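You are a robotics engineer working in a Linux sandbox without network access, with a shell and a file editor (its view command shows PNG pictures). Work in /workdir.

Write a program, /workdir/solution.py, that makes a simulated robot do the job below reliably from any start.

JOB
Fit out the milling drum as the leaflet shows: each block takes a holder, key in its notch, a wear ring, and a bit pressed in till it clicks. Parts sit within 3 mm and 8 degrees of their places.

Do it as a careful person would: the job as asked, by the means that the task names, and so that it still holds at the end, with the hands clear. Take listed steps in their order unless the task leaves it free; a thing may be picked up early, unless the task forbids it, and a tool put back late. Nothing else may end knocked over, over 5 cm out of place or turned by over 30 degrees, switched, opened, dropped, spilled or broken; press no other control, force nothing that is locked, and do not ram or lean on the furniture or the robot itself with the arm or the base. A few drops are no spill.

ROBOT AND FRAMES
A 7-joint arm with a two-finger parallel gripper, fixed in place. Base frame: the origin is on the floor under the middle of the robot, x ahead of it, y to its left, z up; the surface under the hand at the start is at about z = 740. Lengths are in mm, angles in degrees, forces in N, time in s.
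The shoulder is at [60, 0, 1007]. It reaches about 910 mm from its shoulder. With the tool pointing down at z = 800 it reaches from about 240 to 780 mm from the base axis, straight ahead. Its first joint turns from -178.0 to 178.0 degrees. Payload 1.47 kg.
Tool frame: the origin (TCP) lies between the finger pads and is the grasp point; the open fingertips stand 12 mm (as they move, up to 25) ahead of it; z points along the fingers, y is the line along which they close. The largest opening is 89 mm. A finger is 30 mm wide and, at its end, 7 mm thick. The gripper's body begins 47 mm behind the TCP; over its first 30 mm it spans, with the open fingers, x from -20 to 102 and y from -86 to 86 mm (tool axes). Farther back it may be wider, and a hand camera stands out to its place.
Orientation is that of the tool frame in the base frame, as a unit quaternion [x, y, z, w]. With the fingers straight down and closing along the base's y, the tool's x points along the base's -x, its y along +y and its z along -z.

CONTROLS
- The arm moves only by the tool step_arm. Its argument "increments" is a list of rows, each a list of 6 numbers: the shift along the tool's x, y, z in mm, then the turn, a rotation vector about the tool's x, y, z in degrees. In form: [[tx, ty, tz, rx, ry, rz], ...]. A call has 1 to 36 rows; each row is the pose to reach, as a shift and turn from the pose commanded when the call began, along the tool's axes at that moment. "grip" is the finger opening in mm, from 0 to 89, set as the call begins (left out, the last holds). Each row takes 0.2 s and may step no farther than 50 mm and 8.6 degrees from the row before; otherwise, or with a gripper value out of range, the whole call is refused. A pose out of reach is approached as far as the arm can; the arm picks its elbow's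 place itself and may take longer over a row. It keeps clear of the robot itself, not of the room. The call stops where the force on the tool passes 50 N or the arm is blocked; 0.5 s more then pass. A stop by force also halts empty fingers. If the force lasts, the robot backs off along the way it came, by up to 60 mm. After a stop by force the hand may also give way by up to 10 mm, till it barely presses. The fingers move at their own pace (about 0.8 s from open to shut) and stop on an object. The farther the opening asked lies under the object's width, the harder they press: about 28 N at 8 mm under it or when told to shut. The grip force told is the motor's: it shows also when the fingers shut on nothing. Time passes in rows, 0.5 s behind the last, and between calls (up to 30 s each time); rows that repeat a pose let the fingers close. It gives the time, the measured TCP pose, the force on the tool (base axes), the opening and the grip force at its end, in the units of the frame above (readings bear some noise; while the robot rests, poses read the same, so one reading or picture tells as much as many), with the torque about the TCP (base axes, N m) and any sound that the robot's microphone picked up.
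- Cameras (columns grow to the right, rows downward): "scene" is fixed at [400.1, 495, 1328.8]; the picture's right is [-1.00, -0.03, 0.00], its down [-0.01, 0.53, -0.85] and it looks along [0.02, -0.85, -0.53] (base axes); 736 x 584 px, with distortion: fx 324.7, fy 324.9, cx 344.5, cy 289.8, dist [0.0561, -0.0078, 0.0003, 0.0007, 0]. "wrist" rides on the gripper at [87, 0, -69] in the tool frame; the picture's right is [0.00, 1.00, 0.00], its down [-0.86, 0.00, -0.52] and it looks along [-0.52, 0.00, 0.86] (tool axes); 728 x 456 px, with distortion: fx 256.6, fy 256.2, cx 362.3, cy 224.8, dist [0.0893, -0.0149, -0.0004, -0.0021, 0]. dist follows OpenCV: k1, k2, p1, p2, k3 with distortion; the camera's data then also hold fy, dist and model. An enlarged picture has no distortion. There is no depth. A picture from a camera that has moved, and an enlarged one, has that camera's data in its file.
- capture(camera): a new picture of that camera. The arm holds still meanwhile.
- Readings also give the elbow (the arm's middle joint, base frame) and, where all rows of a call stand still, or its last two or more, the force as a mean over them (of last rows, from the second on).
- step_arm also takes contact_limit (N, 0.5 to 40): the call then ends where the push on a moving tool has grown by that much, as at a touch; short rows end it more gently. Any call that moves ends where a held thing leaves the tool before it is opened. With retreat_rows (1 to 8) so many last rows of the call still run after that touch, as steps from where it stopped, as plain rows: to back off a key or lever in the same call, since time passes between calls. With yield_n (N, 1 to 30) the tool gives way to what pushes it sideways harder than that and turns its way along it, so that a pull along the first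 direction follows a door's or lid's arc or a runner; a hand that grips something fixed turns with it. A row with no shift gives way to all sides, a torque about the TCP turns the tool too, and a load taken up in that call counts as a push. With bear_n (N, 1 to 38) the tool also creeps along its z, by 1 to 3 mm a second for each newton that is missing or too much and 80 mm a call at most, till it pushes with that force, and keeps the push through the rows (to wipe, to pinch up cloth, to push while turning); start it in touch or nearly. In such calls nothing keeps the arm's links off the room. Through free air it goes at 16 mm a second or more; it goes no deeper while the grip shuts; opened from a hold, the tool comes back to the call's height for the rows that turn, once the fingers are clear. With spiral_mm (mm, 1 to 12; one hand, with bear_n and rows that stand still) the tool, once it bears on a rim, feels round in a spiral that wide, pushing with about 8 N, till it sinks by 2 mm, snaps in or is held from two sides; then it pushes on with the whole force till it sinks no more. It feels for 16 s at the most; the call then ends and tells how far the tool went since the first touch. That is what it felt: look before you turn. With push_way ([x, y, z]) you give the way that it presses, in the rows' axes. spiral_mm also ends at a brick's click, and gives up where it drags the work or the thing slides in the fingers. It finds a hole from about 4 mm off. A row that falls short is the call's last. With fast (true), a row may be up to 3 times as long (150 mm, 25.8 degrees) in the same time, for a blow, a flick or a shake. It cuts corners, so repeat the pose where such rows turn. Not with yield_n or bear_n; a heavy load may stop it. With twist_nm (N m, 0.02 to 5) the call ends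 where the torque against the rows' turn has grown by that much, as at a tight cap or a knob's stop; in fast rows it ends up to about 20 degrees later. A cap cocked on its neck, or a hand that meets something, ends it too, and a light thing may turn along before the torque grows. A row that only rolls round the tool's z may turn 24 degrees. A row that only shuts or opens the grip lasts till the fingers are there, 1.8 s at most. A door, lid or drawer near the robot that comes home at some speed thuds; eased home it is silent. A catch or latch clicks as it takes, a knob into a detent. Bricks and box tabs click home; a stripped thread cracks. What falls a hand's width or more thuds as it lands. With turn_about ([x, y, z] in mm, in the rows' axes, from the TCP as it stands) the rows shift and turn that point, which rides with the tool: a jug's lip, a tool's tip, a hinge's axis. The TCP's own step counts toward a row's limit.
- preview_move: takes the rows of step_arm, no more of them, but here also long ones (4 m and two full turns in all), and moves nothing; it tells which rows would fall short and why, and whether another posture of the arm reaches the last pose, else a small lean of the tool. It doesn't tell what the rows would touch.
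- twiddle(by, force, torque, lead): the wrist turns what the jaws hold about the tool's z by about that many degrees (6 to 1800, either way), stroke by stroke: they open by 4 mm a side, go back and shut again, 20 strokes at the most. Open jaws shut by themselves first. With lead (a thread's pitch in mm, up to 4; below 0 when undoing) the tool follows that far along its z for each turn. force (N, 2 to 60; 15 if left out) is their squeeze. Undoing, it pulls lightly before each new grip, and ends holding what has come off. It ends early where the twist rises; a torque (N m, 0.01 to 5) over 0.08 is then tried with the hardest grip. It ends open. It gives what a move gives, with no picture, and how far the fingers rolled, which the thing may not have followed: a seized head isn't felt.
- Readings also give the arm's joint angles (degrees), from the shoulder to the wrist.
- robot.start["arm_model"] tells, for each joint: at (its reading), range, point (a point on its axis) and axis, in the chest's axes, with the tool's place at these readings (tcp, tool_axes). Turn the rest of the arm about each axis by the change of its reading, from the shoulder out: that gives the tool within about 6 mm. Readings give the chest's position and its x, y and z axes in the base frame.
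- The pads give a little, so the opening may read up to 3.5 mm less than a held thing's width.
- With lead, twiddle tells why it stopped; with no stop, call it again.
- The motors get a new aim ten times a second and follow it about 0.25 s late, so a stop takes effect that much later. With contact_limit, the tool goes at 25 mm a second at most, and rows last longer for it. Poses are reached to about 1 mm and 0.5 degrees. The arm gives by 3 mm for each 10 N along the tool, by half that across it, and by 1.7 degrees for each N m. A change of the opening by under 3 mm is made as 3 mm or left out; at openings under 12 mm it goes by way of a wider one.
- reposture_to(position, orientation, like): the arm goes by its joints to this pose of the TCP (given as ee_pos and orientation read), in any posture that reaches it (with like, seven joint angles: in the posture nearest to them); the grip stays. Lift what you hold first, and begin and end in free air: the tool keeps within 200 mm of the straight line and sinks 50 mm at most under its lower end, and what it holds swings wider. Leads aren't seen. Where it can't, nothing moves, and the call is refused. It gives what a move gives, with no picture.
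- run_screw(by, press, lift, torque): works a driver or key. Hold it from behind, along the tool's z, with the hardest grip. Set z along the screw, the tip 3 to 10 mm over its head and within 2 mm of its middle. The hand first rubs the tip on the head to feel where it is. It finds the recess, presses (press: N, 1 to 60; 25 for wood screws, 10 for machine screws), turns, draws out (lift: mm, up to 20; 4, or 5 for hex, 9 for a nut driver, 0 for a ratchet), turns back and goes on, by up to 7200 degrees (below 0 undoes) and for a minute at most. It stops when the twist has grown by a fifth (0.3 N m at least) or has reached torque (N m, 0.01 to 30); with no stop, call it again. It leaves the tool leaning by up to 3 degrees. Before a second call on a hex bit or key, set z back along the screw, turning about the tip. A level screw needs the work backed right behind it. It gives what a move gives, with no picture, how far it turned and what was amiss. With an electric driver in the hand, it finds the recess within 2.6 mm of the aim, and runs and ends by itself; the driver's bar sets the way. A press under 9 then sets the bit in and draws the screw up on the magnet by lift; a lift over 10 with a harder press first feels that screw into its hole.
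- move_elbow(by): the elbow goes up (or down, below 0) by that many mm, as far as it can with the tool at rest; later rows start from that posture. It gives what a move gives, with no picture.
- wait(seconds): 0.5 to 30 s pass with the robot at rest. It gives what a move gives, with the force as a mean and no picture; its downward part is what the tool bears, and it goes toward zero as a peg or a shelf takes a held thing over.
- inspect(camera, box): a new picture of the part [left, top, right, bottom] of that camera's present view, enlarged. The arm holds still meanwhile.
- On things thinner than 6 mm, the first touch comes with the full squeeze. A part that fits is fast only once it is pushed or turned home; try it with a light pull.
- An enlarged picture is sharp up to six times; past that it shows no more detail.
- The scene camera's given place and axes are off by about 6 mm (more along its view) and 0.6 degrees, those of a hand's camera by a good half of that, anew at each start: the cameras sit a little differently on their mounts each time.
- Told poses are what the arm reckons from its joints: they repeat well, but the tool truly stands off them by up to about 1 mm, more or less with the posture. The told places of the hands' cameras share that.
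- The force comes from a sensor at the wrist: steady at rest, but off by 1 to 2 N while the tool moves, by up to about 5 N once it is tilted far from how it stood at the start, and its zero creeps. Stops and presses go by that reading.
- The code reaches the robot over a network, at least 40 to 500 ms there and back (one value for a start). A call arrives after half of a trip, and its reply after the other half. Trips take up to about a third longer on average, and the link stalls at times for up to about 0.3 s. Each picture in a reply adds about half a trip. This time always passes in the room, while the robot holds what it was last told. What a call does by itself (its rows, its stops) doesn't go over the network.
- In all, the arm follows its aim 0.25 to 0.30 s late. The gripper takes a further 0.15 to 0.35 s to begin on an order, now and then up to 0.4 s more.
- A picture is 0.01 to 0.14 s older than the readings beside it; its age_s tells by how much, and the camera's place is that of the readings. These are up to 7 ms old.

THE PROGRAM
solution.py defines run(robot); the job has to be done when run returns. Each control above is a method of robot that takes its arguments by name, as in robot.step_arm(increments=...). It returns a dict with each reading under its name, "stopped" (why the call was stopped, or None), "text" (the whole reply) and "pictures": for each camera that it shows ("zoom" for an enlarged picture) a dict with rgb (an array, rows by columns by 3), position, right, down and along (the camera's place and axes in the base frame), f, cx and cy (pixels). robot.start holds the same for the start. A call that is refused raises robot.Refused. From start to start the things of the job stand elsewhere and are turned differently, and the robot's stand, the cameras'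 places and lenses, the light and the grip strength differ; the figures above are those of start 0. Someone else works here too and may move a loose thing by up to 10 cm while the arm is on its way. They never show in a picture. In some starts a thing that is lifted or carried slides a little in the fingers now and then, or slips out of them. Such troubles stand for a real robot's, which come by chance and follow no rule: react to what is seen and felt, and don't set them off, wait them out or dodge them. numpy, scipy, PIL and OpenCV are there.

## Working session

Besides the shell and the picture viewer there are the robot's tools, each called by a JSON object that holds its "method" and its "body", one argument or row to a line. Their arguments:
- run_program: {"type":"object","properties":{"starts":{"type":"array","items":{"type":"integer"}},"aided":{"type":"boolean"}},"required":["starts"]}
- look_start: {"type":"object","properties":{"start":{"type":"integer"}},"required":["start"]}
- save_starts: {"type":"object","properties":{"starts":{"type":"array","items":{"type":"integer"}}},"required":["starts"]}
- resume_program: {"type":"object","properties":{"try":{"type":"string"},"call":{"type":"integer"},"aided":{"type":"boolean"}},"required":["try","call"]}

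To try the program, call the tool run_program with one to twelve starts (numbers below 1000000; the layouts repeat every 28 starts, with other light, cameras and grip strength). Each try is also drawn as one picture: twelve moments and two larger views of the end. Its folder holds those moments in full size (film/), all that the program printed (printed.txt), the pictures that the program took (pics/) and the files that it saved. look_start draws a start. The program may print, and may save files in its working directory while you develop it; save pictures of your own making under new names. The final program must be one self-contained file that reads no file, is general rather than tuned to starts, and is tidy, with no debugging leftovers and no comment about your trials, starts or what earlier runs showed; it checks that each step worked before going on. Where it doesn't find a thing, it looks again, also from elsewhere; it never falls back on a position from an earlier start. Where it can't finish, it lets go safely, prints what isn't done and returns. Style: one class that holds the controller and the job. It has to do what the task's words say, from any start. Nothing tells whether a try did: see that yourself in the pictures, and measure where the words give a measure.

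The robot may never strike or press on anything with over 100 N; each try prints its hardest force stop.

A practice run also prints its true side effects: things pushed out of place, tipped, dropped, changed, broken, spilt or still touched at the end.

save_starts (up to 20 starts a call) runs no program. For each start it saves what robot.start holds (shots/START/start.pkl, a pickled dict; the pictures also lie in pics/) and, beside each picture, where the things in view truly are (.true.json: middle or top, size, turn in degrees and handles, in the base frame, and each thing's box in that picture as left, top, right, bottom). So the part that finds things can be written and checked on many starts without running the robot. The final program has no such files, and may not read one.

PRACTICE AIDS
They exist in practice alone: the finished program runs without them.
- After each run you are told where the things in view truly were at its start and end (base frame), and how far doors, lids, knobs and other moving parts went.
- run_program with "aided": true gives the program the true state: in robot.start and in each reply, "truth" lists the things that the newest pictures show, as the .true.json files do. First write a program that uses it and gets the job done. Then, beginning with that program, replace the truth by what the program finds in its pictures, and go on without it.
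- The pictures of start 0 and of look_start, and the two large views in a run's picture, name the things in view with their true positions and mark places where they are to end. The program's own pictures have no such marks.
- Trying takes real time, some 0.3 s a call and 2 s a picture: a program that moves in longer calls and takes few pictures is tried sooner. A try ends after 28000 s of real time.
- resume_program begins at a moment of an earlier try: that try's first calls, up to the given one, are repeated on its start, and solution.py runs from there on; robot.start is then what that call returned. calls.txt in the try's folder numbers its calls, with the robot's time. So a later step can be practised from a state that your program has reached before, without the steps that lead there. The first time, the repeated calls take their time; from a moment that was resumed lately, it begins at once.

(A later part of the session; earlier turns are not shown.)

```bash
cd /workdir; cat dev/p5_find.py
```

```text
    # ------------------------------------------------------------ finding the loose things

    @staticmethod
    def outline(kind, eye, keyed=False):
        """A thing's edges in its own frame, as far as it doesn't hide them from this place."""
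        edges = [EDGES[kind]] + [KEY_EDGES] * keyed
        if kind == 'ring' and eye[2] < 5:
            edges = [moved(FLIPPED, EDGES[kind])]
        for piece in PROFILES.get(kind, ()):
            for (r0, z0), (r1, z1) in zip(piece, piece[1:]):
                side = (r0 + (r1 - r0) * (eye[2] - z0) / (z1 - z0)) / (np.hypot(*eye[:2]) + 1e-6)
                if z1 - z0 > 4 and abs(side) < 0.97 and kind != 'ring':
                    edges += [line(r0 * out + Z * z0, r1 * out + Z * z1, int((z1 - z0) / 4) + 1)
                              for out in level(heading(eye) + np.degrees(np.arccos(side)) * np.array([1, -1]))]
        edges = np.vstack(edges)
        rays = edges[:, :3] - eye
        return edges[first_hit(eye, unit(rays), SHAPES[kind] + SHAPES['key'] * keyed, 0.25)
                     > np.linalg.norm(rays, axis=1)]

    def model(self, kind, near, *ignored, keyed=False):
        """The function that gives the visible edges of such a thing, if it lies about there."""
        others = [s for s in self.obstacles(*ignored)
                  if np.linalg.norm(s.middle - near) < s.radius + 200]

        def edges(T, view):
            found = moved(T, self.outline(kind, apply(inverse(T), view.camera[:3, 3]), keyed))
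            return found[self.in_sight(view, found[:, :3], view.hand + others, 1.0)]
        return edges

    def settled(self, kind, T):
        """The pose, raised as far as needed for the thing not to sink into the bench."""
        T = T @ FLIPPED if kind == 'ring' and T[2, 2] < 0 else T
        lowest = min(apply(T, s.corners)[:, 2].min() for s in SHAPES[kind])
        return pose(Z * max(0, self.bench - lowest)) @ T

    def add(self, kind, T, mark=0.0):
        thing = SimpleNamespace(kind=kind, pose=self.settled(kind, T), mark=mark, keyed=False,
                                examined=False, block=None, home=False, clicked=False)
        self.things.append(thing)
        return thing

    def forget(self, *things):
        self.things = [t for t in self.things if not any(t is other for other in things)]

    def loose(self, *kinds):
        return [t for t in self.things if t.kind in kinds and t.block is None]

    def missing(self, kind, least=0.0):
        """How many parts of this kind aren't known, or not borne out by this share of edges."""
        return len(BLOCKS) - len([t for t in self.things if t.kind == kind and t.mark >= least])

    def is_refuted(self, kind, spot):
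        return any(np.linalg.norm(other - spot) < 20 for other in self.refuted[kind])

    def grid(self, pitch, heights):
        """Points over the bench, as an array by height, x and y of the drum's frame."""
        z, x, y = np.meshgrid(heights, np.arange(BENCH_X[0] - 50, BENCH_X[1], pitch),
                              np.arange(*BENCH_Y, pitch), indexing='ij')
        return apply(self.drum, np.stack([x, y, z], -1)).astype(np.float32)

    def rays(self, view, step=4):
        """The directions of every so many pixels of an enlarged picture."""
        rows, columns = np.indices(view.rgb.shape[:2])[:, step // 2::step, step // 2::step] - 0.5
        lens = view.lens
        return unit(np.stack([columns - lens['cx'], rows - lens['cy'], 0 * rows + lens['f']], -1)
                    @ view.camera[:3, :3].T)

    def depth(self, view, solids):
        """For each pixel, the distance of the nearest of these solids, with their rims widened."""
        ways = self.rays(view)
        far = first_hit(view.camera[:3, 3], ways.reshape(-1, 3), solids).reshape(ways.shape[:2])
        far = ndimage.minimum_filter(np.minimum(far, 5000), 2).astype(np.float32)
        return cv2.resize(far, view.rgb.shape[1::-1], interpolation=cv2.INTER_NEAREST)

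    def on_bench(self, view):
        """Which pixels look at the bench top."""
        ways, eye = self.rays(view), view.camera[:3, 3]
        spots = eye + ways * ((self.bench - eye[2]) / np.minimum(ways[..., 2:], -1e-3))
        x, y, _ = np.moveaxis(apply(inverse(self.drum), spots), -1, 0)
        inside = (x > BENCH_X[0] + 4) & (x < BENCH_X[1]) & (y > BENCH_Y[0]) & (y < BENCH_Y[1])
        return cv2.resize(inside.astype(np.uint8), view.rgb.shape[1::-1],
                          interpolation=cv2.INTER_NEAREST) > 0

    def tones(self, view):
        """How much brighter and how much bluer than the bench's wood each pixel is (logarithms)."""
        tone = np.log(cv2.GaussianBlur(view.rgb.astype(np.float32), (0, 0), 1.0) + 6)
        bare = self.on_bench(view) & (self.depth(view, view.hand + self.obstacles()) > 4000)
        warm = bare & (tone[..., 0] - tone[..., 2] > 0.4)
        if warm.mean() > 0.1 or self.wood is None:
            self.wood = np.median(tone[warm if warm.any() else bare], axis=0)
        tone -= self.wood
        return tone[..., 1], tone[..., 2] - tone[..., 0]

    def edge_layer(self, views, plane):
        """The pictures' edges laid onto a plane's grid and averaged, as doubled-angle vectors."""
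        total, count = np.zeros(plane.shape[:2], np.complex64), np.zeros(plane.shape[:2])
        for view in views:
            lab = self.sample(view, cv2.GaussianBlur(view.lab, (0, 0), 0.7), plane)
            slope = np.gradient(lab, axis=0) + 1j * np.gradient(lab, axis=1)
            doubled = (slope ** 2).sum(-1)
            doubled *= 1 / (np.abs(doubled) + 4)
            hidden = self.sample(view, self.depth(view, view.hand + self.obstacles()), plane)
            seen = np.isfinite(doubled) & (
                hidden > np.linalg.norm(plane - view.camera[:3, 3], axis=-1) - 5)
            total[seen] += doubled[seen]
            count += seen
        return total / (count + 0.3) * (count > 1)

    @staticmethod
    def match_edges(layer, edges, pitch=2.0):
        """How well these flat edges match the layer, for each place of their origin."""
        half = int(np.abs(edges[:, :2]).max() / pitch) + 3
        kernel = np.zeros((2 * half + 1,) * 2, np.complex64)
        np.add.at(kernel, tuple((edges[:, :2] / pitch).round().astype(int).T + half),
                  -(edges[:, 3] + 1j * edges[:, 4]) ** 2 / len(edges))
        return sum(cv2.filter2D(part(layer).astype(np.float32), -1, part(kernel).copy(),
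                                borderType=cv2.BORDER_CONSTANT) for part in (np.real, np.imag))

    def nearest_views(self, views, spot, count=4):
        """The pictures that show this spot best."""
        def cost(view):
            at = self.pixels(view.camera, view.lens, spot[None])[0]
            outside = (at < 10).any() or (at > np.array(view.rgb.shape[1::-1]) - 10).any()
            hidden = not self.in_sight(view, spot[None] + 8 * Z, view.hand + placed(self.drum, DRUM))
            return np.linalg.norm(view.camera[:3, 3] - spot) + 1e4 * (outside or hidden)
        return [view for view in sorted(views, key=cost)[:count] if cost(view) < 1e4]

    def find_leaflet(self, views):
        plane = self.grid(5, [2])[0]
        layers = []
        for view in views:
            bright, blue = self.tones(view)
            layers.append(self.sample(view, soft(bright, 0.05, 0.1) * soft(blue, 0.3, 0.1), plane))
        white = (np.nansum(layers, 0) / np.maximum(np.isfinite(layers).sum(0), 1)).astype(np.float32)
        local = np.stack([*np.mgrid[-260:261:5, -260:261:5], np.zeros((105, 105))], -1)
        best = 0.15, None
        for yaw in range(-40, 41, 2):
            x, y, _ = np.moveaxis(apply(spin(Z, -yaw), local), -1, 0)
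            band = (np.abs(x) < 25) & (np.abs(y) < 250)
            template = band * np.where((x > 0) & (np.abs(y) < 210), 1, -1) / (band.sum() * 0.42)
            match = cv2.filter2D(white, -1, template.astype(np.float32), borderType=cv2.BORDER_CONSTANT)
            at = np.unravel_index(match.argmax(), match.shape)
            if match[at] > best[0]:
                best = match[at], frame(plane[at] - 2 * Z, Z, self.drum[:3, :3] @ level(yaw))
        if best[1] is not None:
            self.add('leaflet', self.fit(best[1], self.model('leaflet', best[1][:3, 3]), views,
                                         (10, 7, 4, 3), [0, 0, 1e3, 1e5, 1e5, 0]))

    def find_stand(self, kind, views):
        height = STANDS[kind][1]
        plane = self.grid(2, [height])[0]
        layer = self.edge_layer(views, plane)
        matches = np.array([self.match_edges(layer, moved(spin(Z, yaw), EDGES[kind]))
                            for yaw in range(0, 90, 2)])
        turn, *at = np.unravel_index(matches.argmax(), matches.shape)
        T = frame(plane[tuple(at)] - Z * height, Z, self.drum[:3, :3] @ level(2 * turn))
        model, views = self.model(kind, T[:3, 3]), self.nearest_views(views, plane[tuple(at)])
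        T = self.fit(T, model, views, (4, 3, 2), [0, 0, 1, 1e4, 1e4, 0])
        if self.agreement(T, model, views) > 0.4:
            self.add(kind, T)

    def find_rings(self, views):
        """Finds rings on the bench, on each other, on the stands and on the drum's shell."""
        rims = np.vstack([circle(r, 0, 3 * int(r)) for r, _ in RIMS['ring']])
        patch = np.moveaxis(np.mgrid[-60:61:2, -200:201:2, 10:11][..., 0], 0, -1)
        planes = [*self.grid(2, (10, 20, 46, 50, 30))] + [apply(self.drum @ T, patch) for T in SHELL]
        for plane in planes:
            if self.missing('ring', GOOD) <= 0:
                break
            up = unit(np.cross(plane[1, 0] - plane[0, 0], plane[0, 1] - plane[0, 0]))
            match = self.match_edges(self.edge_layer(views, plane), rims)
            peaks = np.argwhere((match == ndimage.maximum_filter(match, 11)) & (match > 0.14))
            for at in sorted(map(tuple, peaks), key=lambda at: -match[at])[:8]:
                if self.missing('ring', GOOD) > 0:
                    self.try_part('ring', [frame(plane[at] - 10 * up, up, X)], views)

    def any_ring(self, spot, model, views):
        """The best fit of a ring about this spot, be it flat, leaning or on its rim."""
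        turns = np.array([frame(spot, way, (0.3, 0.7, 0.1)) @ pose(-5 * Z)
                          for way in ALL_WAYS if way[2] > -0.1])
        poses = (pose(box(*[np.arange(-15, 16, 5)] * 3))[:, None] @ turns).reshape(-1, 4, 4)
        poses = poses[apply(poses, SURFACE['ring'])[..., 2].min(1) > self.bench - 4]
        marks = 0
        for view in views:
            eye = view.camera[:3, 3]
            slope = np.linalg.norm(np.gradient(view.lab, axis=(0, 1)), axis=(0, 3))
            sharp = cv2.GaussianBlur(np.float32(soft(slope, 3, 1.5)), (0, 0),
                                     1.5 * view.lens['f'] / np.linalg.norm(eye - spot))
            behind = ((eye - spot) * poses[:, :3, 2]).sum(1) < 0
            rims = apply(np.where(behind[:, None, None], poses @ FLIPPED, poses), EDGES['ring'][:, :3])
            marks += np.sqrt(self.sample(view, sharp, rims, 0.0)).mean(1)
        return self.best_fit(poses[np.argsort(-marks)[:40]], model, views, (4, 3, 3, 2, 2, 1.5),
                             [0, 0, 0, 0, 0, 1])

    def suspect_rings(self, views):
        """Takes a missing ring to be the steel that nothing known explains, or else what props up a
        lying part, till a close look tells."""
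        if not self.missing('ring'):
            return
        points = self.grid(4, np.arange(4, 90, 4))
        steel = np.maximum(0, self.evidence(views, points)[..., 2])
        blob = ndimage.gaussian_filter(steel * (gap(points, self.obstacles(), 6) > 3), 2)
        peaks = (blob == ndimage.maximum_filter(blob, 15)) & (blob > 0.2)
        for spot in points[peaks][np.argsort(-blob[peaks])]:
            best = self.nearest_views(views, spot)
            if self.missing('ring') and best and not self.is_refuted('ring', spot):
                T, mark = self.any_ring(spot, self.model('ring', spot), best)
                self.note('suspect', spot, mark, T)
                self.add('ring', T)
        for thing in self.loose('bit', 'holder'):
            x, y, z = self.middle(thing)
            propped = 2.5 < z - self.bench - PROFILES[thing.kind][1][0][0] < 14
            rim = EDGES['ring'][:, :3] * 0.7 + (x, y, self.bench)
            if self.missing('ring') and propped and gap(rim, self.obstacles(thing)).min() > 0:
                self.add('ring', pose((x, y, self.bench)))

    def evidence(self, views, points):
        """For each point, how the pictures speak for a holder, a bit's head or steel there (to 1)."""
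        pro, con, count = np.zeros((3, *points.shape[:-1], 3), np.float32)
        known = self.obstacles()
        for view in views:
            bright, blue = self.tones(view)
            far = self.depth(view, view.hand + known)
            grey, paint = soft(blue, 0.3, 0.1), soft(blue, 1.05, 0.15)
            dark = soft(bright, -0.85, -0.15)
            like = np.dstack([np.maximum(dark, grey * soft(bright, 0.1, -0.1)) * (1 - paint), paint,
                              np.maximum(dark, grey) * (1 - paint)])
            plain = (far > 4000) & self.on_bench(view)
            telling = np.dstack([np.maximum(plain, 0.3 * dark),
                                 np.maximum(far > 4000, soft(bright, -0.1, 0.15)), plain])
            like, telling, far = (self.sample(view, image.astype(np.float32), points, 0.0)
                                  for image in (like, like * telling, far))
            seen = (far > np.linalg.norm(points - view.camera[:3, 3], axis=-1))[..., None]
            pro += seen * telling
            con += seen * (1 - like)
            count += seen
        return (pro * (count > 1) - 1.5 * con) / (pro + con + 0.5)

    def find_bodies(self, views):
        """Finds holders and bits where the pictures agree on dark or on blue matter."""
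        pitch = 5.0
        points = self.grid(pitch, np.arange(2, 175, pitch))
        score = self.evidence(views, points)
        to_cell = pose(-points[0, 0, 0] @ self.drum[:3, :3]) @ frame(0 * Z, Z, X)
        to_cell[:3, :3] = self.drum[:3, :3].T
        for kind, channel in (('bit', 1), ('holder', 0)):
            blob = ndimage.uniform_filter(score[..., channel], 6 if kind == 'holder' else 5)
            for _ in range(10):
                at = np.unravel_index(blob.argmax(), blob.shape)
                if self.missing(kind, GOOD) <= 0 or blob[at] < 0.05:
                    break
                thing = self.try_part(kind, self.guesses(kind, points[at], score, to_cell, pitch), views)
                blob[np.linalg.norm(points - points[at], axis=-1) < 24] = -1
                if thing:
                    taken = gap(points, placed(thing.pose, SHAPES[kind]))
                    blob[taken < 14] = -1
                    score[taken < 1] = -1

    def guesses(self, kind, spot, score, to_cell, pitch):
        """The poses about this spot in which such a part best fills the space that speaks for it."""
        if kind == 'holder':
            probes = [(barrel((18, 39), (18, 56), (18, 73))[::3], 0, 1.0),
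                      (barrel((10, 4), (10, 18))[::4], 0, 0.6)]
            centre = 56
        else:
            probes = [(barrel((15, 47), (14, 62), (7, 78))[::3], 1, 1.0),
                      (barrel((6, 4), (6, 18), (6, 32))[::4], 2, 0.6)]
            centre = 59
        shifts = box(*[np.arange(-10, 11, 5)] * 2, np.arange(-20, 21, 5))
        found = []
        for way in ALL_WAYS:
            T = frame(spot - centre * way, way, (0.3, 0.7, 0.1))
            marks = -0.05 * np.maximum(0, self.bench - 3 - apply(T, SURFACE[kind])[:, 2].min()
                                       - shifts[:, 2])
            for probe, channel, weight in probes:
                cells = (apply(to_cell, apply(T, probe) + shifts[:, None]) / pitch).reshape(-1, 3)
                marks += weight * ndimage.map_coordinates(
                    score[..., channel], cells.T[[2, 0, 1]], order=1, mode='nearest'
                ).reshape(len(shifts), -1).mean(1)
            found.append((marks.max(), pose(shifts[marks.argmax()]) @ T))
        starts = []
        for _, T in sorted(found, key=lambda entry: -entry[0]):
            if len(starts) < 7 and all(angle(T[:3, 2], S[:3, 2]) > 22 for S in starts):
                starts.append(T)
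        upright = [T for _, T in (found[0], found[-1])]
        return starts + upright

    def second_thoughts(self, kind, T, model, views):
        """The best fit of a part in about this place, be it shifted or turned any way."""
        if kind == 'ring':
            leans = [0 * Z, *18 * level(np.arange(0, 360, 60)), *40 * level(np.arange(0, 360, 45))]
            starts = [T @ pose(Z * z, lean) for z in (-5, 0, 5) for lean in leans]
        else:
            guesses = [*product((T[:3, 2], -T[:3, 2], Z, -Z), 8 * np.array([0 * Z, X, Y, Z, -X, -Y, -Z])),
                       *product(ALL_WAYS, [-3 * Z])]
            starts = [frame(apply(T, Z * MIDDLE[kind]) + shift - MIDDLE[kind] * way, way, (0.3, 0.7, 0.1))
                      for way, shift in guesses]
        return self.best_fit(starts, model, views, (6, 4, 4, 3, 2, 2), [0, 0, 0, 0, 0, 1])

    def clashes(self, kind, T, *ignored):
        """Whether a part in this pose would stick in the bench or in something else."""
        inside = apply(T, SURFACE[kind] * (0.6, 0.6, 1))
        return np.minimum(gap(inside, self.obstacles(*ignored)), inside[:, 2] - self.bench).min() < -5

    def try_part(self, kind, starts, views):
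        """Fits such a part from these poses, and keeps it if the pictures bear it out."""
        spot = apply(starts[0], Z * MIDDLE[kind])
        views = self.nearest_views(views, spot)
        if len(views) < 2:
            return None
        model = self.model(kind, spot)
        if kind == 'ring':
            T, mark = self.best_fit(starts, model, views, (3, 2.5, 2), [0, 0, 0.2, 1, 1, 1])
        else:
            T, mark = self.best_fit(starts, model, views, (8, 6, 5, 4, 3, 2, 2), [0, 0, 0, 0, 0, 1])
        if 0.22 < mark < GOOD:
            T, mark = self.second_thoughts(kind, T, model, views)
        spot = apply(T, Z * MIDDLE[kind])
        known = any(np.linalg.norm(self.middle(t) - spot) < 20 for t in self.things if t.kind == kind)
        shown = np.mean([len(model(T, view)) for view in views]) > 22
        needed = GOOD if kind == 'ring' or self.is_refuted(kind, spot) else SURE
        if mark > needed and shown and not known and not self.clashes(kind, T):
            self.note('try', kind, mark, spot.round())
            return self.add(kind, T, mark)
        return None

    def find_key(self, thing, views, rolls=np.arange(0, 360, 3)):
        """Turns a holder's frame to where its key shows; returns by how much that place leads."""
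        poses = thing.pose @ spin(Z, rolls)
        others = self.obstacles(thing)
        marks = np.zeros(len(rolls))
        for view in views:
            edges, owner = [], []
            for k, T in enumerate(poses):
                eye = apply(inverse(T), view.camera[:3, 3])
                rays = KEY_EDGES[:, :3] - eye
                shown = first_hit(eye, unit(rays), SHAPES['holder'] + SHAPES['key'],
                                  0.25) > np.linalg.norm(rays, axis=1)
                edges.append(moved(T, KEY_EDGES[shown]))
                owner += [k] * shown.sum()
            edges = np.vstack(edges)
            shown = self.in_sight(view, edges[:, :3], view.hand + others, 1.0)
            if shown.any():
                e = self.seek(view, edges[shown], 1.6)
                np.add.at(marks, np.array(owner)[shown][e.inside],
                          e.clear * np.exp(-0.5 * (e.shift / 0.8) ** 2) - 0.3)
        best = marks.argmax()
        thing.pose = poses[best]
        return marks[best] - marks[np.abs(wrap(rolls - rolls[best])) > 35].max(initial=0)

    def note(self, *a):
        pass

    def find_things(self, views):
        """Adds those things to the known ones that are missing and that the pictures show."""
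        if not self.loose('leaflet'):
            self.find_leaflet(views)
        for kind in STANDS:
            if not self.loose(kind):
                self.find_stand(kind, views)
        if self.missing('holder', GOOD) > 0 or self.missing('bit', GOOD) > 0:
            self.find_bodies(views)
        self.find_rings(views)
        for kind in PARTS:
            surplus = max(0, -self.missing(kind))
            self.forget(*sorted(self.loose(kind), key=lambda t: t.mark)[:surplus])
```

```bash
cd /workdir; cat dev/p6_plan.py
```

```text
    # ------------------------------------------------------------ planning

    def seat(self, kind, block):
        return self.drum @ BLOCKS[block] @ pose(Z * SEAT[kind])

    def rate(self, tools, openings, ways, solids, depth=55.0):
        """What it costs to bring the hand to each of these poses from `depth` mm along its way;
        infinite where the arm can't get there or the hand has no room."""
        shape = tools.shape[:-2]
        ways = np.broadcast_to(ways, shape + (3,)).reshape(-1, 3)
        openings = np.broadcast_to(openings, shape).ravel().round()
        tools = tools.reshape(-1, 4, 4)
        corners = np.vstack([c for c, _ in hand_pieces(openings.max())])
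        live = np.flatnonzero((tools[:, 2, 2] < -0.2)
                              & (apply(tools, corners)[..., 2].min(1) > self.bench - 3))
        costs = np.full(len(tools), np.inf)
        if len(live):
            joints, strain = self.postures(tools[live])
            costs[live] = strain + self.postures(pose(depth * ways[live]) @ tools[live], joints)[1]
            elbow, wrist = np.moveaxis(self.forward(joints)[1][:, [3, 5], None], 1, 0)
            forearm = wrist + np.linspace(0, 1, 8)[:, None] * (elbow - wrist)
            room = gap(forearm, solids, 70).min(1)
            costs[live] += np.where(room < 52, np.inf, (70 - room) / 4)
        for opening in np.unique(openings):
            points = self.hand_points(opening)
            body = points[:, 2] < -35
            for back in (0, 0.2 * depth, 0.55 * depth, depth):
                live = np.flatnonzero(np.isfinite(costs) & (openings == opening))
                if len(live):
                    world = apply(pose(back * ways[live]) @ tools[live], points)
                    room = gap(world, solids, 16)
                    fingers = room[:, ~body].min(1)
                    rest = np.minimum(room, world[..., 2] - self.bench)[:, body].min(1)
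                    blocked = (fingers < 0.5) | (rest < 2) | (world[..., 2].min(1) < self.bench + 0.9)
                    room = np.maximum(0, np.minimum(fingers, rest - 6))
                    costs[live] += np.where(blocked, np.inf, 0.8 / (1 + room / 2) ** 1.5
                                            + 0.7 * np.maximum(0, 6.5 - rest))
        for failed in self.mishaps:
            costs += 3 * ((np.linalg.norm(tools[:, :3, 3] - failed[:3, 3], axis=1) < 15)
                          & (angle(tools[:, :3, 2], failed[:3, 2]) < 20)
                          & (np.abs(tools[:, :3, 1] @ failed[:3, 1]) > 0.93))
        return costs.reshape(shape)

    def rate_grips(self, tools, widths, solids):
        """What it costs to bring the opened hand to each of these poses, by either way."""
        upward, backward = ways_out(tools)
        openings = np.broadcast_to(widths, tools.shape[:-2]) + 8
        costs = self.rate(tools, openings, upward, solids)
        other = np.isinf(costs) & (angle(upward, backward) > 10)
        if other.any():
            costs[other] = 1 + self.rate(tools[other], openings[other], backward[other], solids)
        return costs

    def way_out(self, tool, width, solids):
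        """The better way for the opened hand to come to this pose or to leave it."""
        ways = ways_out(tool)
        return ways[np.argmin(self.rate(np.array([tool, tool]), width + 8, ways, solids) + (0, 1))]

    def lying_on(self, thing, ignored=()):
        """The loose parts that weigh this one down."""
        body = apply(thing.pose, np.vstack([SURFACE[thing.kind], EDGES[thing.kind][:, :3]]))
        above = body + np.multiply.outer([8, 16, 28], Z)[:, None]
        return [t for t in self.loose('holder', 'bit', thing.kind)
                if not any(t is other for other in (thing, *ignored))
                and gap(above, placed(t.pose, SHAPES[t.kind])).min() < -3]

    def picks(self, thing, at=None, ignored=(), under=()):
        """The grips on a part, with what it costs to take it by each where it lies."""
        T = thing.pose if at is None else at
        first_roll = heading(T[2, :3]) if abs(T[2, 2]) < 0.9 else 0
        for between in (0, 5, 10):
            poses, widths, costs = grips(thing.kind, first_roll + between)
            if at is None and self.lying_on(thing, (*ignored, *under)):
                return poses, widths, costs + np.inf
            tools = T @ poses
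            costs = costs + self.rate_grips(tools, widths, self.obstacles(thing, *ignored))
            if costs.min() < np.inf:
                break
        return poses, widths, costs + 1.5 * np.abs(tools[..., 2, 1])

    def fittings(self, thing, block, poses, widths):
        """For each of these grips, the cheapest pose of the part in its seat, and its cost."""
        seat = self.seat(thing.kind, block)
        seats = seat @ spin(Z, [0] if thing.kind == 'holder' else np.arange(0, 360, 15))
        short = overhang(thing.kind, poses)
        tools = pose(np.outer(short, seat[:3, 2]))[:, None] @ seats @ poses[:, None]
        costs = self.rate(tools, widths[:, None] + 8, seat[:3, 2], self.obstacles(thing))
        return seats[costs.argmin(1)], costs.min(1) + np.where(short < RETAINED, short / 6, np.inf)

    def direct_plan(self, thing, block, picks):
        """The cheapest way to take a part and fit it with one grip."""
        poses, widths, costs = picks
        if thing.kind == 'holder':
            chosen = np.isfinite(costs)
        else:
            chosen = np.isfinite(costs) & (np.arange(costs.shape[1]) == costs.argmin(1)[:, None])
        if not chosen.any():
            return NO_PLAN
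        seats, more = self.fittings(thing, block, poses[chosen], widths[chosen])
        best = np.argmin(costs[chosen] + more)
        return SimpleNamespace(cost=(costs[chosen] + more)[best], grip=poses[chosen][best],
                               width=widths[chosen][best], goal=seats[best], thing=thing, act='fit')

    def free_spots(self, thing, count=5):
        """Open places on the bench within easy reach, with a cost for each."""
        spots = self.grid(20, [0])[0].reshape(-1, 3).astype(float)
        edge = apply(inverse(self.drum), spots)[:, 0] - BENCH_X[0]
        room = np.min([gap(spots + Z * z, self.obstacles(thing), 120) for z in (5, 35)], 0)
        distance = np.linalg.norm((spots - self.shoulder)[:, :2], axis=1)
        costs = ((120 - room) / 25 + np.maximum(0, 150 - edge) / 40 + np.abs(distance - 450) / 120
                 + np.linalg.norm(spots - thing.pose[:3, 3], axis=1) / 400)
        costs[(edge < 70) | (room < 45)] = np.inf
        found = []
        while len(found) < count and np.isfinite(costs.min()):
            found.append((spots[costs.argmin()], costs.min()))
            costs[np.linalg.norm(spots - found[-1][0], axis=1) < 90] = np.inf
        return found

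    def rests(self, thing, spot, grip):
        """The poses in which a part held by this grip can be put down there, with their costs."""
        bearings = heading(spot - self.shoulder) + np.arange(0, 360, 30)
        found = [(pose(spot, Z * bearing), 6.0 * (thing.kind == 'bit')) for bearing in bearings]
        if thing.kind != 'ring':
            up = -grip[:3, 2] * (1, 1, 0)
            for bearing in bearings[3:10]:
                T = frame(spot, level(bearing), Z) @ spin(Z, -heading(up)) @ pose(-Z * MIDDLE[thing.kind])
                lowest = apply(T, np.vstack([SURFACE[thing.kind]] + [KEY] * thing.keyed))[:, 2].min()
                found.append((pose(Z * (self.bench - lowest)) @ T, 3.0 * (thing.kind == 'holder')
                              + angle(level(bearing), self.shoulder - spot) / 90))
        return found

    def regrip_plan(self, thing, block, picks):
        """The cheapest way to put a part down in the open, so that it can be fitted from there."""
        poses, widths, costs = picks
        rolls = costs.argmin(1)
        styles = [k for k in np.argsort(costs.min(1))[:14] if np.isfinite(costs[k].min())]
        options = [SimpleNamespace(cost=costs[k, rolls[k]] + spot_cost + rest_cost, goal=T, thing=thing, act='shift',
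                                   grip=poses[k, rolls[k]], width=widths[k, rolls[k]])
                   for spot, spot_cost in self.free_spots(thing) for k in styles
                   for T, rest_cost in self.rests(thing, spot, poses[k, rolls[k]])]
        if options:
            tools = np.array([o.goal @ o.grip for o in options])
            more = self.rate_grips(tools, [o.width for o in options], self.obstacles(thing))
            for option, cost in zip(options, more):
                option.cost += cost
        best = []
        for option in sorted(options, key=lambda o: o.cost):
            if len(best) < 4 and np.isfinite(option.cost) and all(
                    np.abs(o.goal - option.goal)[:3, 2:].max() > 0.1 for o in best):
                best.append(option)
        for option in best if block is not None else ():
            option.cost += min(15, self.direct_plan(thing, block, self.picks(thing, option.goal)).cost)
        return min(best, key=lambda o: o.cost, default=NO_PLAN)

    def put_down_plan(self):
        """The cheapest way to be rid of the held part, as it now sits in the fingers."""
        thing = self.held
        thing.pose = self.tool @ thing.in_hand
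        grip = inverse(thing.in_hand)[None, None]
        return self.regrip_plan(thing, None, (grip, np.full((1, 1), self.opening), np.zeros((1, 1))))

    def hooks(self, ring):
        """The poses in which a corner of the shut fingers dips 6 mm into a ring's hole."""
        turns = np.array([spin(level(bearing), tilt) @ spin(Z, roll) @ spin(Y, 180) for tilt, bearing, roll
                          in product((18, 28, 40), range(0, 360, 30), range(0, 360, 30))])
        tips = apply(turns, skin(box((-15.5, 15.5), (-7.5, 7.5), fingertip(0) - np.array([12, 0])), 1.5))
        lowest = tips[..., 2].min(1, keepdims=True)
        dipped = np.where((tips[..., 2] < lowest + 6)[..., None], tips[..., :2], np.nan)
        centre = (np.nanmin(dipped, 1) + np.nanmax(dipped, 1)) / 2
        fits = np.nanmax(np.linalg.norm(dipped - centre[:, None], axis=2), 1) < 12.5
        return (pose(self.middle(ring) - Z - np.c_[centre, lowest]) @ turns)[fits]

    def rolling(self, bit):
        """The ways to roll a lying bit aside, with an edge of the shut fingertips on its collar."""
        top, side = apply(bit.pose, 50 * Z) + 21 * Z, unit(np.cross(Z, bit.pose[:3, 2]))
        leans = np.arange(-40, 41, 10)
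        local = spin(Z, [[0], [180]]) @ spin(X, leans) @ pose(
            -7.5 * np.outer(np.sign(leans), Y) - Z * fingertip(0))
        return [SimpleNamespace(act='roll', tools=frame(top - lead * way, -Z, way) @ local.reshape(-1, 4, 4),
                                ways=[way], lengths=[lead + 12], strokes=[2 * lead + 24], unsure=0)
                for way in (side, -side) for lead in (12, 6, 0)]

    def pushing(self, thing):
        """The ways to push a lying part with the shut fingers, lengthwise or sideways."""
        T, is_bit = thing.pose, thing.kind == 'bit'
        radius, shank = PROFILES[thing.kind][0][-1]
        length, axis = PROFILES[thing.kind][-1][-1][1], unit(T[:3, 2] * (1, 1, 0))
        own = placed(T, SHAPES[thing.kind] + SHAPES['key'] * thing.keyed)
        fingers = np.vstack([skin(c, 6) for c, _ in hand_pieces(0)[:8:4]])
        leans = np.arange(-36, 37, 12)
        aside, roll, *lean = np.array(list(product((-6, 0, 6), range(0, 360, 30), leans, leans))).T
        local = (pose(np.outer(aside, Y), np.c_[lean[0], lean[1], 0 * roll]) @ spin(Z, roll)
                 @ pose(-Z * fingertip(0)))
        backs, out = np.arange(10, 70, 4), (T[:3, 3] - self.shoulder) * (1, 1, 0)
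        down = unit(out) * np.clip((np.linalg.norm(out) - 650) / 200, 0, 1) - Z
        # Where along the part, how far over its axis, at what angle to it, and how unsure that is.
        touches = [(0, -6, 0, 0), (shank, radius + 2.5, 0, 1), (length, -4, 180, 6 * is_bit)] + [
            (along, up, turn, unsure + 3 * is_bit) for turn in (90, -90)
            for along, up, unsure in ((50, -10, 2), (10, -5, 4), (length - 8, -4, 4))]
        found = []
        for along, up, turn, unsure in touches:
            spot, way = apply(T, Z * along) + Z * up, level(heading(axis) + turn)
            tools = frame(spot, down, way) @ local
            tools = pose(np.outer(spot[2] - apply(tools, fingers)[..., 2].min(1), Z)) @ tools
            fine = self.room(pose(-14 * way) @ tools, self.hand_points(0, 3), self.obstacles(thing), 5) > -2
            if fine.any():
                path = pose(-np.outer(backs, way))[:, None] @ tools[fine]
                clear = gap(apply(path, fingers), own, 5).min(-1) > 4
                starts = path[clear.argmax(0), np.arange(fine.sum())]
                bites = gap(apply(pose(15 * way) @ starts, fingers), own, 5).min(-1) < -3
                costs = (unsure + np.abs(aside) / 10 + 1.5 * (roll % 90 > 0))[fine]
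                spread = np.array([-1, 0, 1]) * (15 if turn % 180 else 5)
                found.append(SimpleNamespace(
                    act='shove', tools=starts, ways=level(heading(way) + spread), lengths=SHOVES,
                    strokes=SHOVES + 5, unsure=np.where(bites, costs, np.inf)))
        return found

    def nudges(self, thing):
        """The ways to move a ring or a lying part without gripping it. Each has poses of the shut
        fingers, directions, how far part and fingers go, and a cost for how unsure the outcome is."""
        lying = abs(thing.pose[2, 2]) < 0.8
        if self.lying_on(thing) or lying == (thing.kind == 'ring'):
            return []
        if thing.kind == 'ring':
            return [SimpleNamespace(act='shove', tools=self.hooks(thing), ways=level(np.arange(0, 360, 20)),
                                    lengths=SHOVES, strokes=SHOVES + 5, unsure=0)]
        rolls = thing.kind == 'bit' and abs(thing.pose[2, 2]) < 0.2
        return self.pushing(thing) + (self.rolling(thing) if rolls else [])

    def tightness(self, spot, solids):
        """How hemmed in or out of the way this spot is for the hand."""
        reach = np.linalg.norm((spot - self.shoulder)[:2])
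        return ((90 - gap(spot + np.outer((0, 40, 80), Z), solids, 90)).mean() / 12
                + max(0, reach - 700, 300 - reach) / 30)

    def shove_plan(self, thing):
        """The cheapest way to shove or roll a part out of a tight spot."""
        T, solids = thing.pose, self.obstacles(thing)
        body = apply(T, np.vstack([SURFACE[thing.kind], EDGES[thing.kind][:, :3]]))
        hand, options = self.hand_points(0, 2), []
        for nudge in self.nudges(thing):
            first = (self.rate(nudge.tools, 0, Z, solids if thing.kind == 'ring' else self.obstacles())
                     + angle(nudge.tools[:, :3, 2], -Z) / 30 + nudge.unsure)
            few = [k for k in np.argsort(first)[:150] if first[k] < np.inf]
            tools, first = nudge.tools[few], first[few]
            for way in nudge.ways if few else ():
                least = 10
                for length, stroke in zip(nudge.lengths, nudge.strokes):
                    path = pose(np.outer((stroke - 12, stroke), way))[:, None] @ tools
                    least = np.minimum(least, self.room(path, hand, solids, 10).min(0))
                    room = gap(body + np.linspace(0, length, 12)[:, None, None] * way, solids, 10).min(1)
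                    spot = self.middle(thing) + way * length
                    edge = apply(inverse(self.drum), spot)[0] - BENCH_X[0]
                    outward = way @ self.drum[:3, 0] < 0.2
                    if (least.max() < 1 or room.min() < min(room[0], 0) - 2
                            or edge < 45 + 25 * np.min(nudge.unsure) * outward):
                        break
                    costs = first + np.where(least > 1, (10 - least) / 5, np.inf)
                    top = np.argsort(costs)[:12]
                    costs = costs[top] + self.rate(path[-1, top], 0, Z, solids) / 2
                    options.append(SimpleNamespace(
                        cost=costs.min() + length / 45 + self.tightness(spot, solids), thing=thing,
                        act=nudge.act, way=way, length=length, stroke=stroke,
                        grip=inverse(T) @ tools[top[costs.argmin()]]))
        best, at_present = NO_PLAN, self.tightness(self.middle(thing), solids)
        for option in sorted(options, key=lambda o: o.cost)[:40]:
            if option.cost < best.cost:
                shift = option.way * option.length
                easier = self.tightness(self.middle(thing) + shift, solids) < at_present - 0.3
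                option.cost += min(12 if easier else np.inf, self.picks(thing, pose(shift) @ T)[2].min())
                best = min(best, option, key=lambda o: o.cost)
        return best

    def clearing_plan(self, thing, *waiting):
        """A plan that takes a loose part away from one that it keeps the fingers from."""
        def distance(other):
            return gap(apply(thing.pose, SURFACE[thing.kind]),
                       placed(other.pose, SHAPES[other.kind]), 90).min()

        near = sorted((t for t in self.loose(*PARTS) if distance(t) < 80
                       and not any(t is other for other in (thing, *waiting))), key=distance)
        blocking = self.lying_on(thing, waiting) or [
            t for t in near if np.isfinite(self.picks(thing, ignored=[t])[2]).any()] or near
        for other in blocking:
            plan = self.regrip_plan(other, None, self.picks(other, under=(thing, *waiting)))
            if plan.cost == np.inf:
                plan = self.shove_plan(other)
            if plan.cost == np.inf and len(waiting) < 2:
                plan = self.clearing_plan(other, thing, *waiting)
            if plan.cost < np.inf:
                return plan
        return NO_PLAN

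    def choose(self, kind, block):
        """The next thing to do so that this block gets a part of this kind."""
        parts = sorted(self.loose(kind), key=lambda t: (
            not t.examined, np.linalg.norm(t.pose[:3, 3] - self.seat(kind, block)[:3, 3])))
        picks, plans = [], []
        for thing in parts:
            picks.append(self.picks(thing))
            plans.append(self.direct_plan(thing, block, picks[-1]))
            if plans[-1].cost < 2.5 + thing.examined:
                return plans[-1]
        if cheapest(plans).cost > 7:
            plans += [self.regrip_plan(thing, block, p) for thing, p in zip(parts, picks)]
        if cheapest(plans).cost == np.inf:
            plans = [planner(thing) for planner in (self.shove_plan, self.clearing_plan) for thing in parts]
        if cheapest(plans).cost == np.inf:
            raise Lost(f'found no way to take a {kind}', parts[0])
        return cheapest(plans)
```

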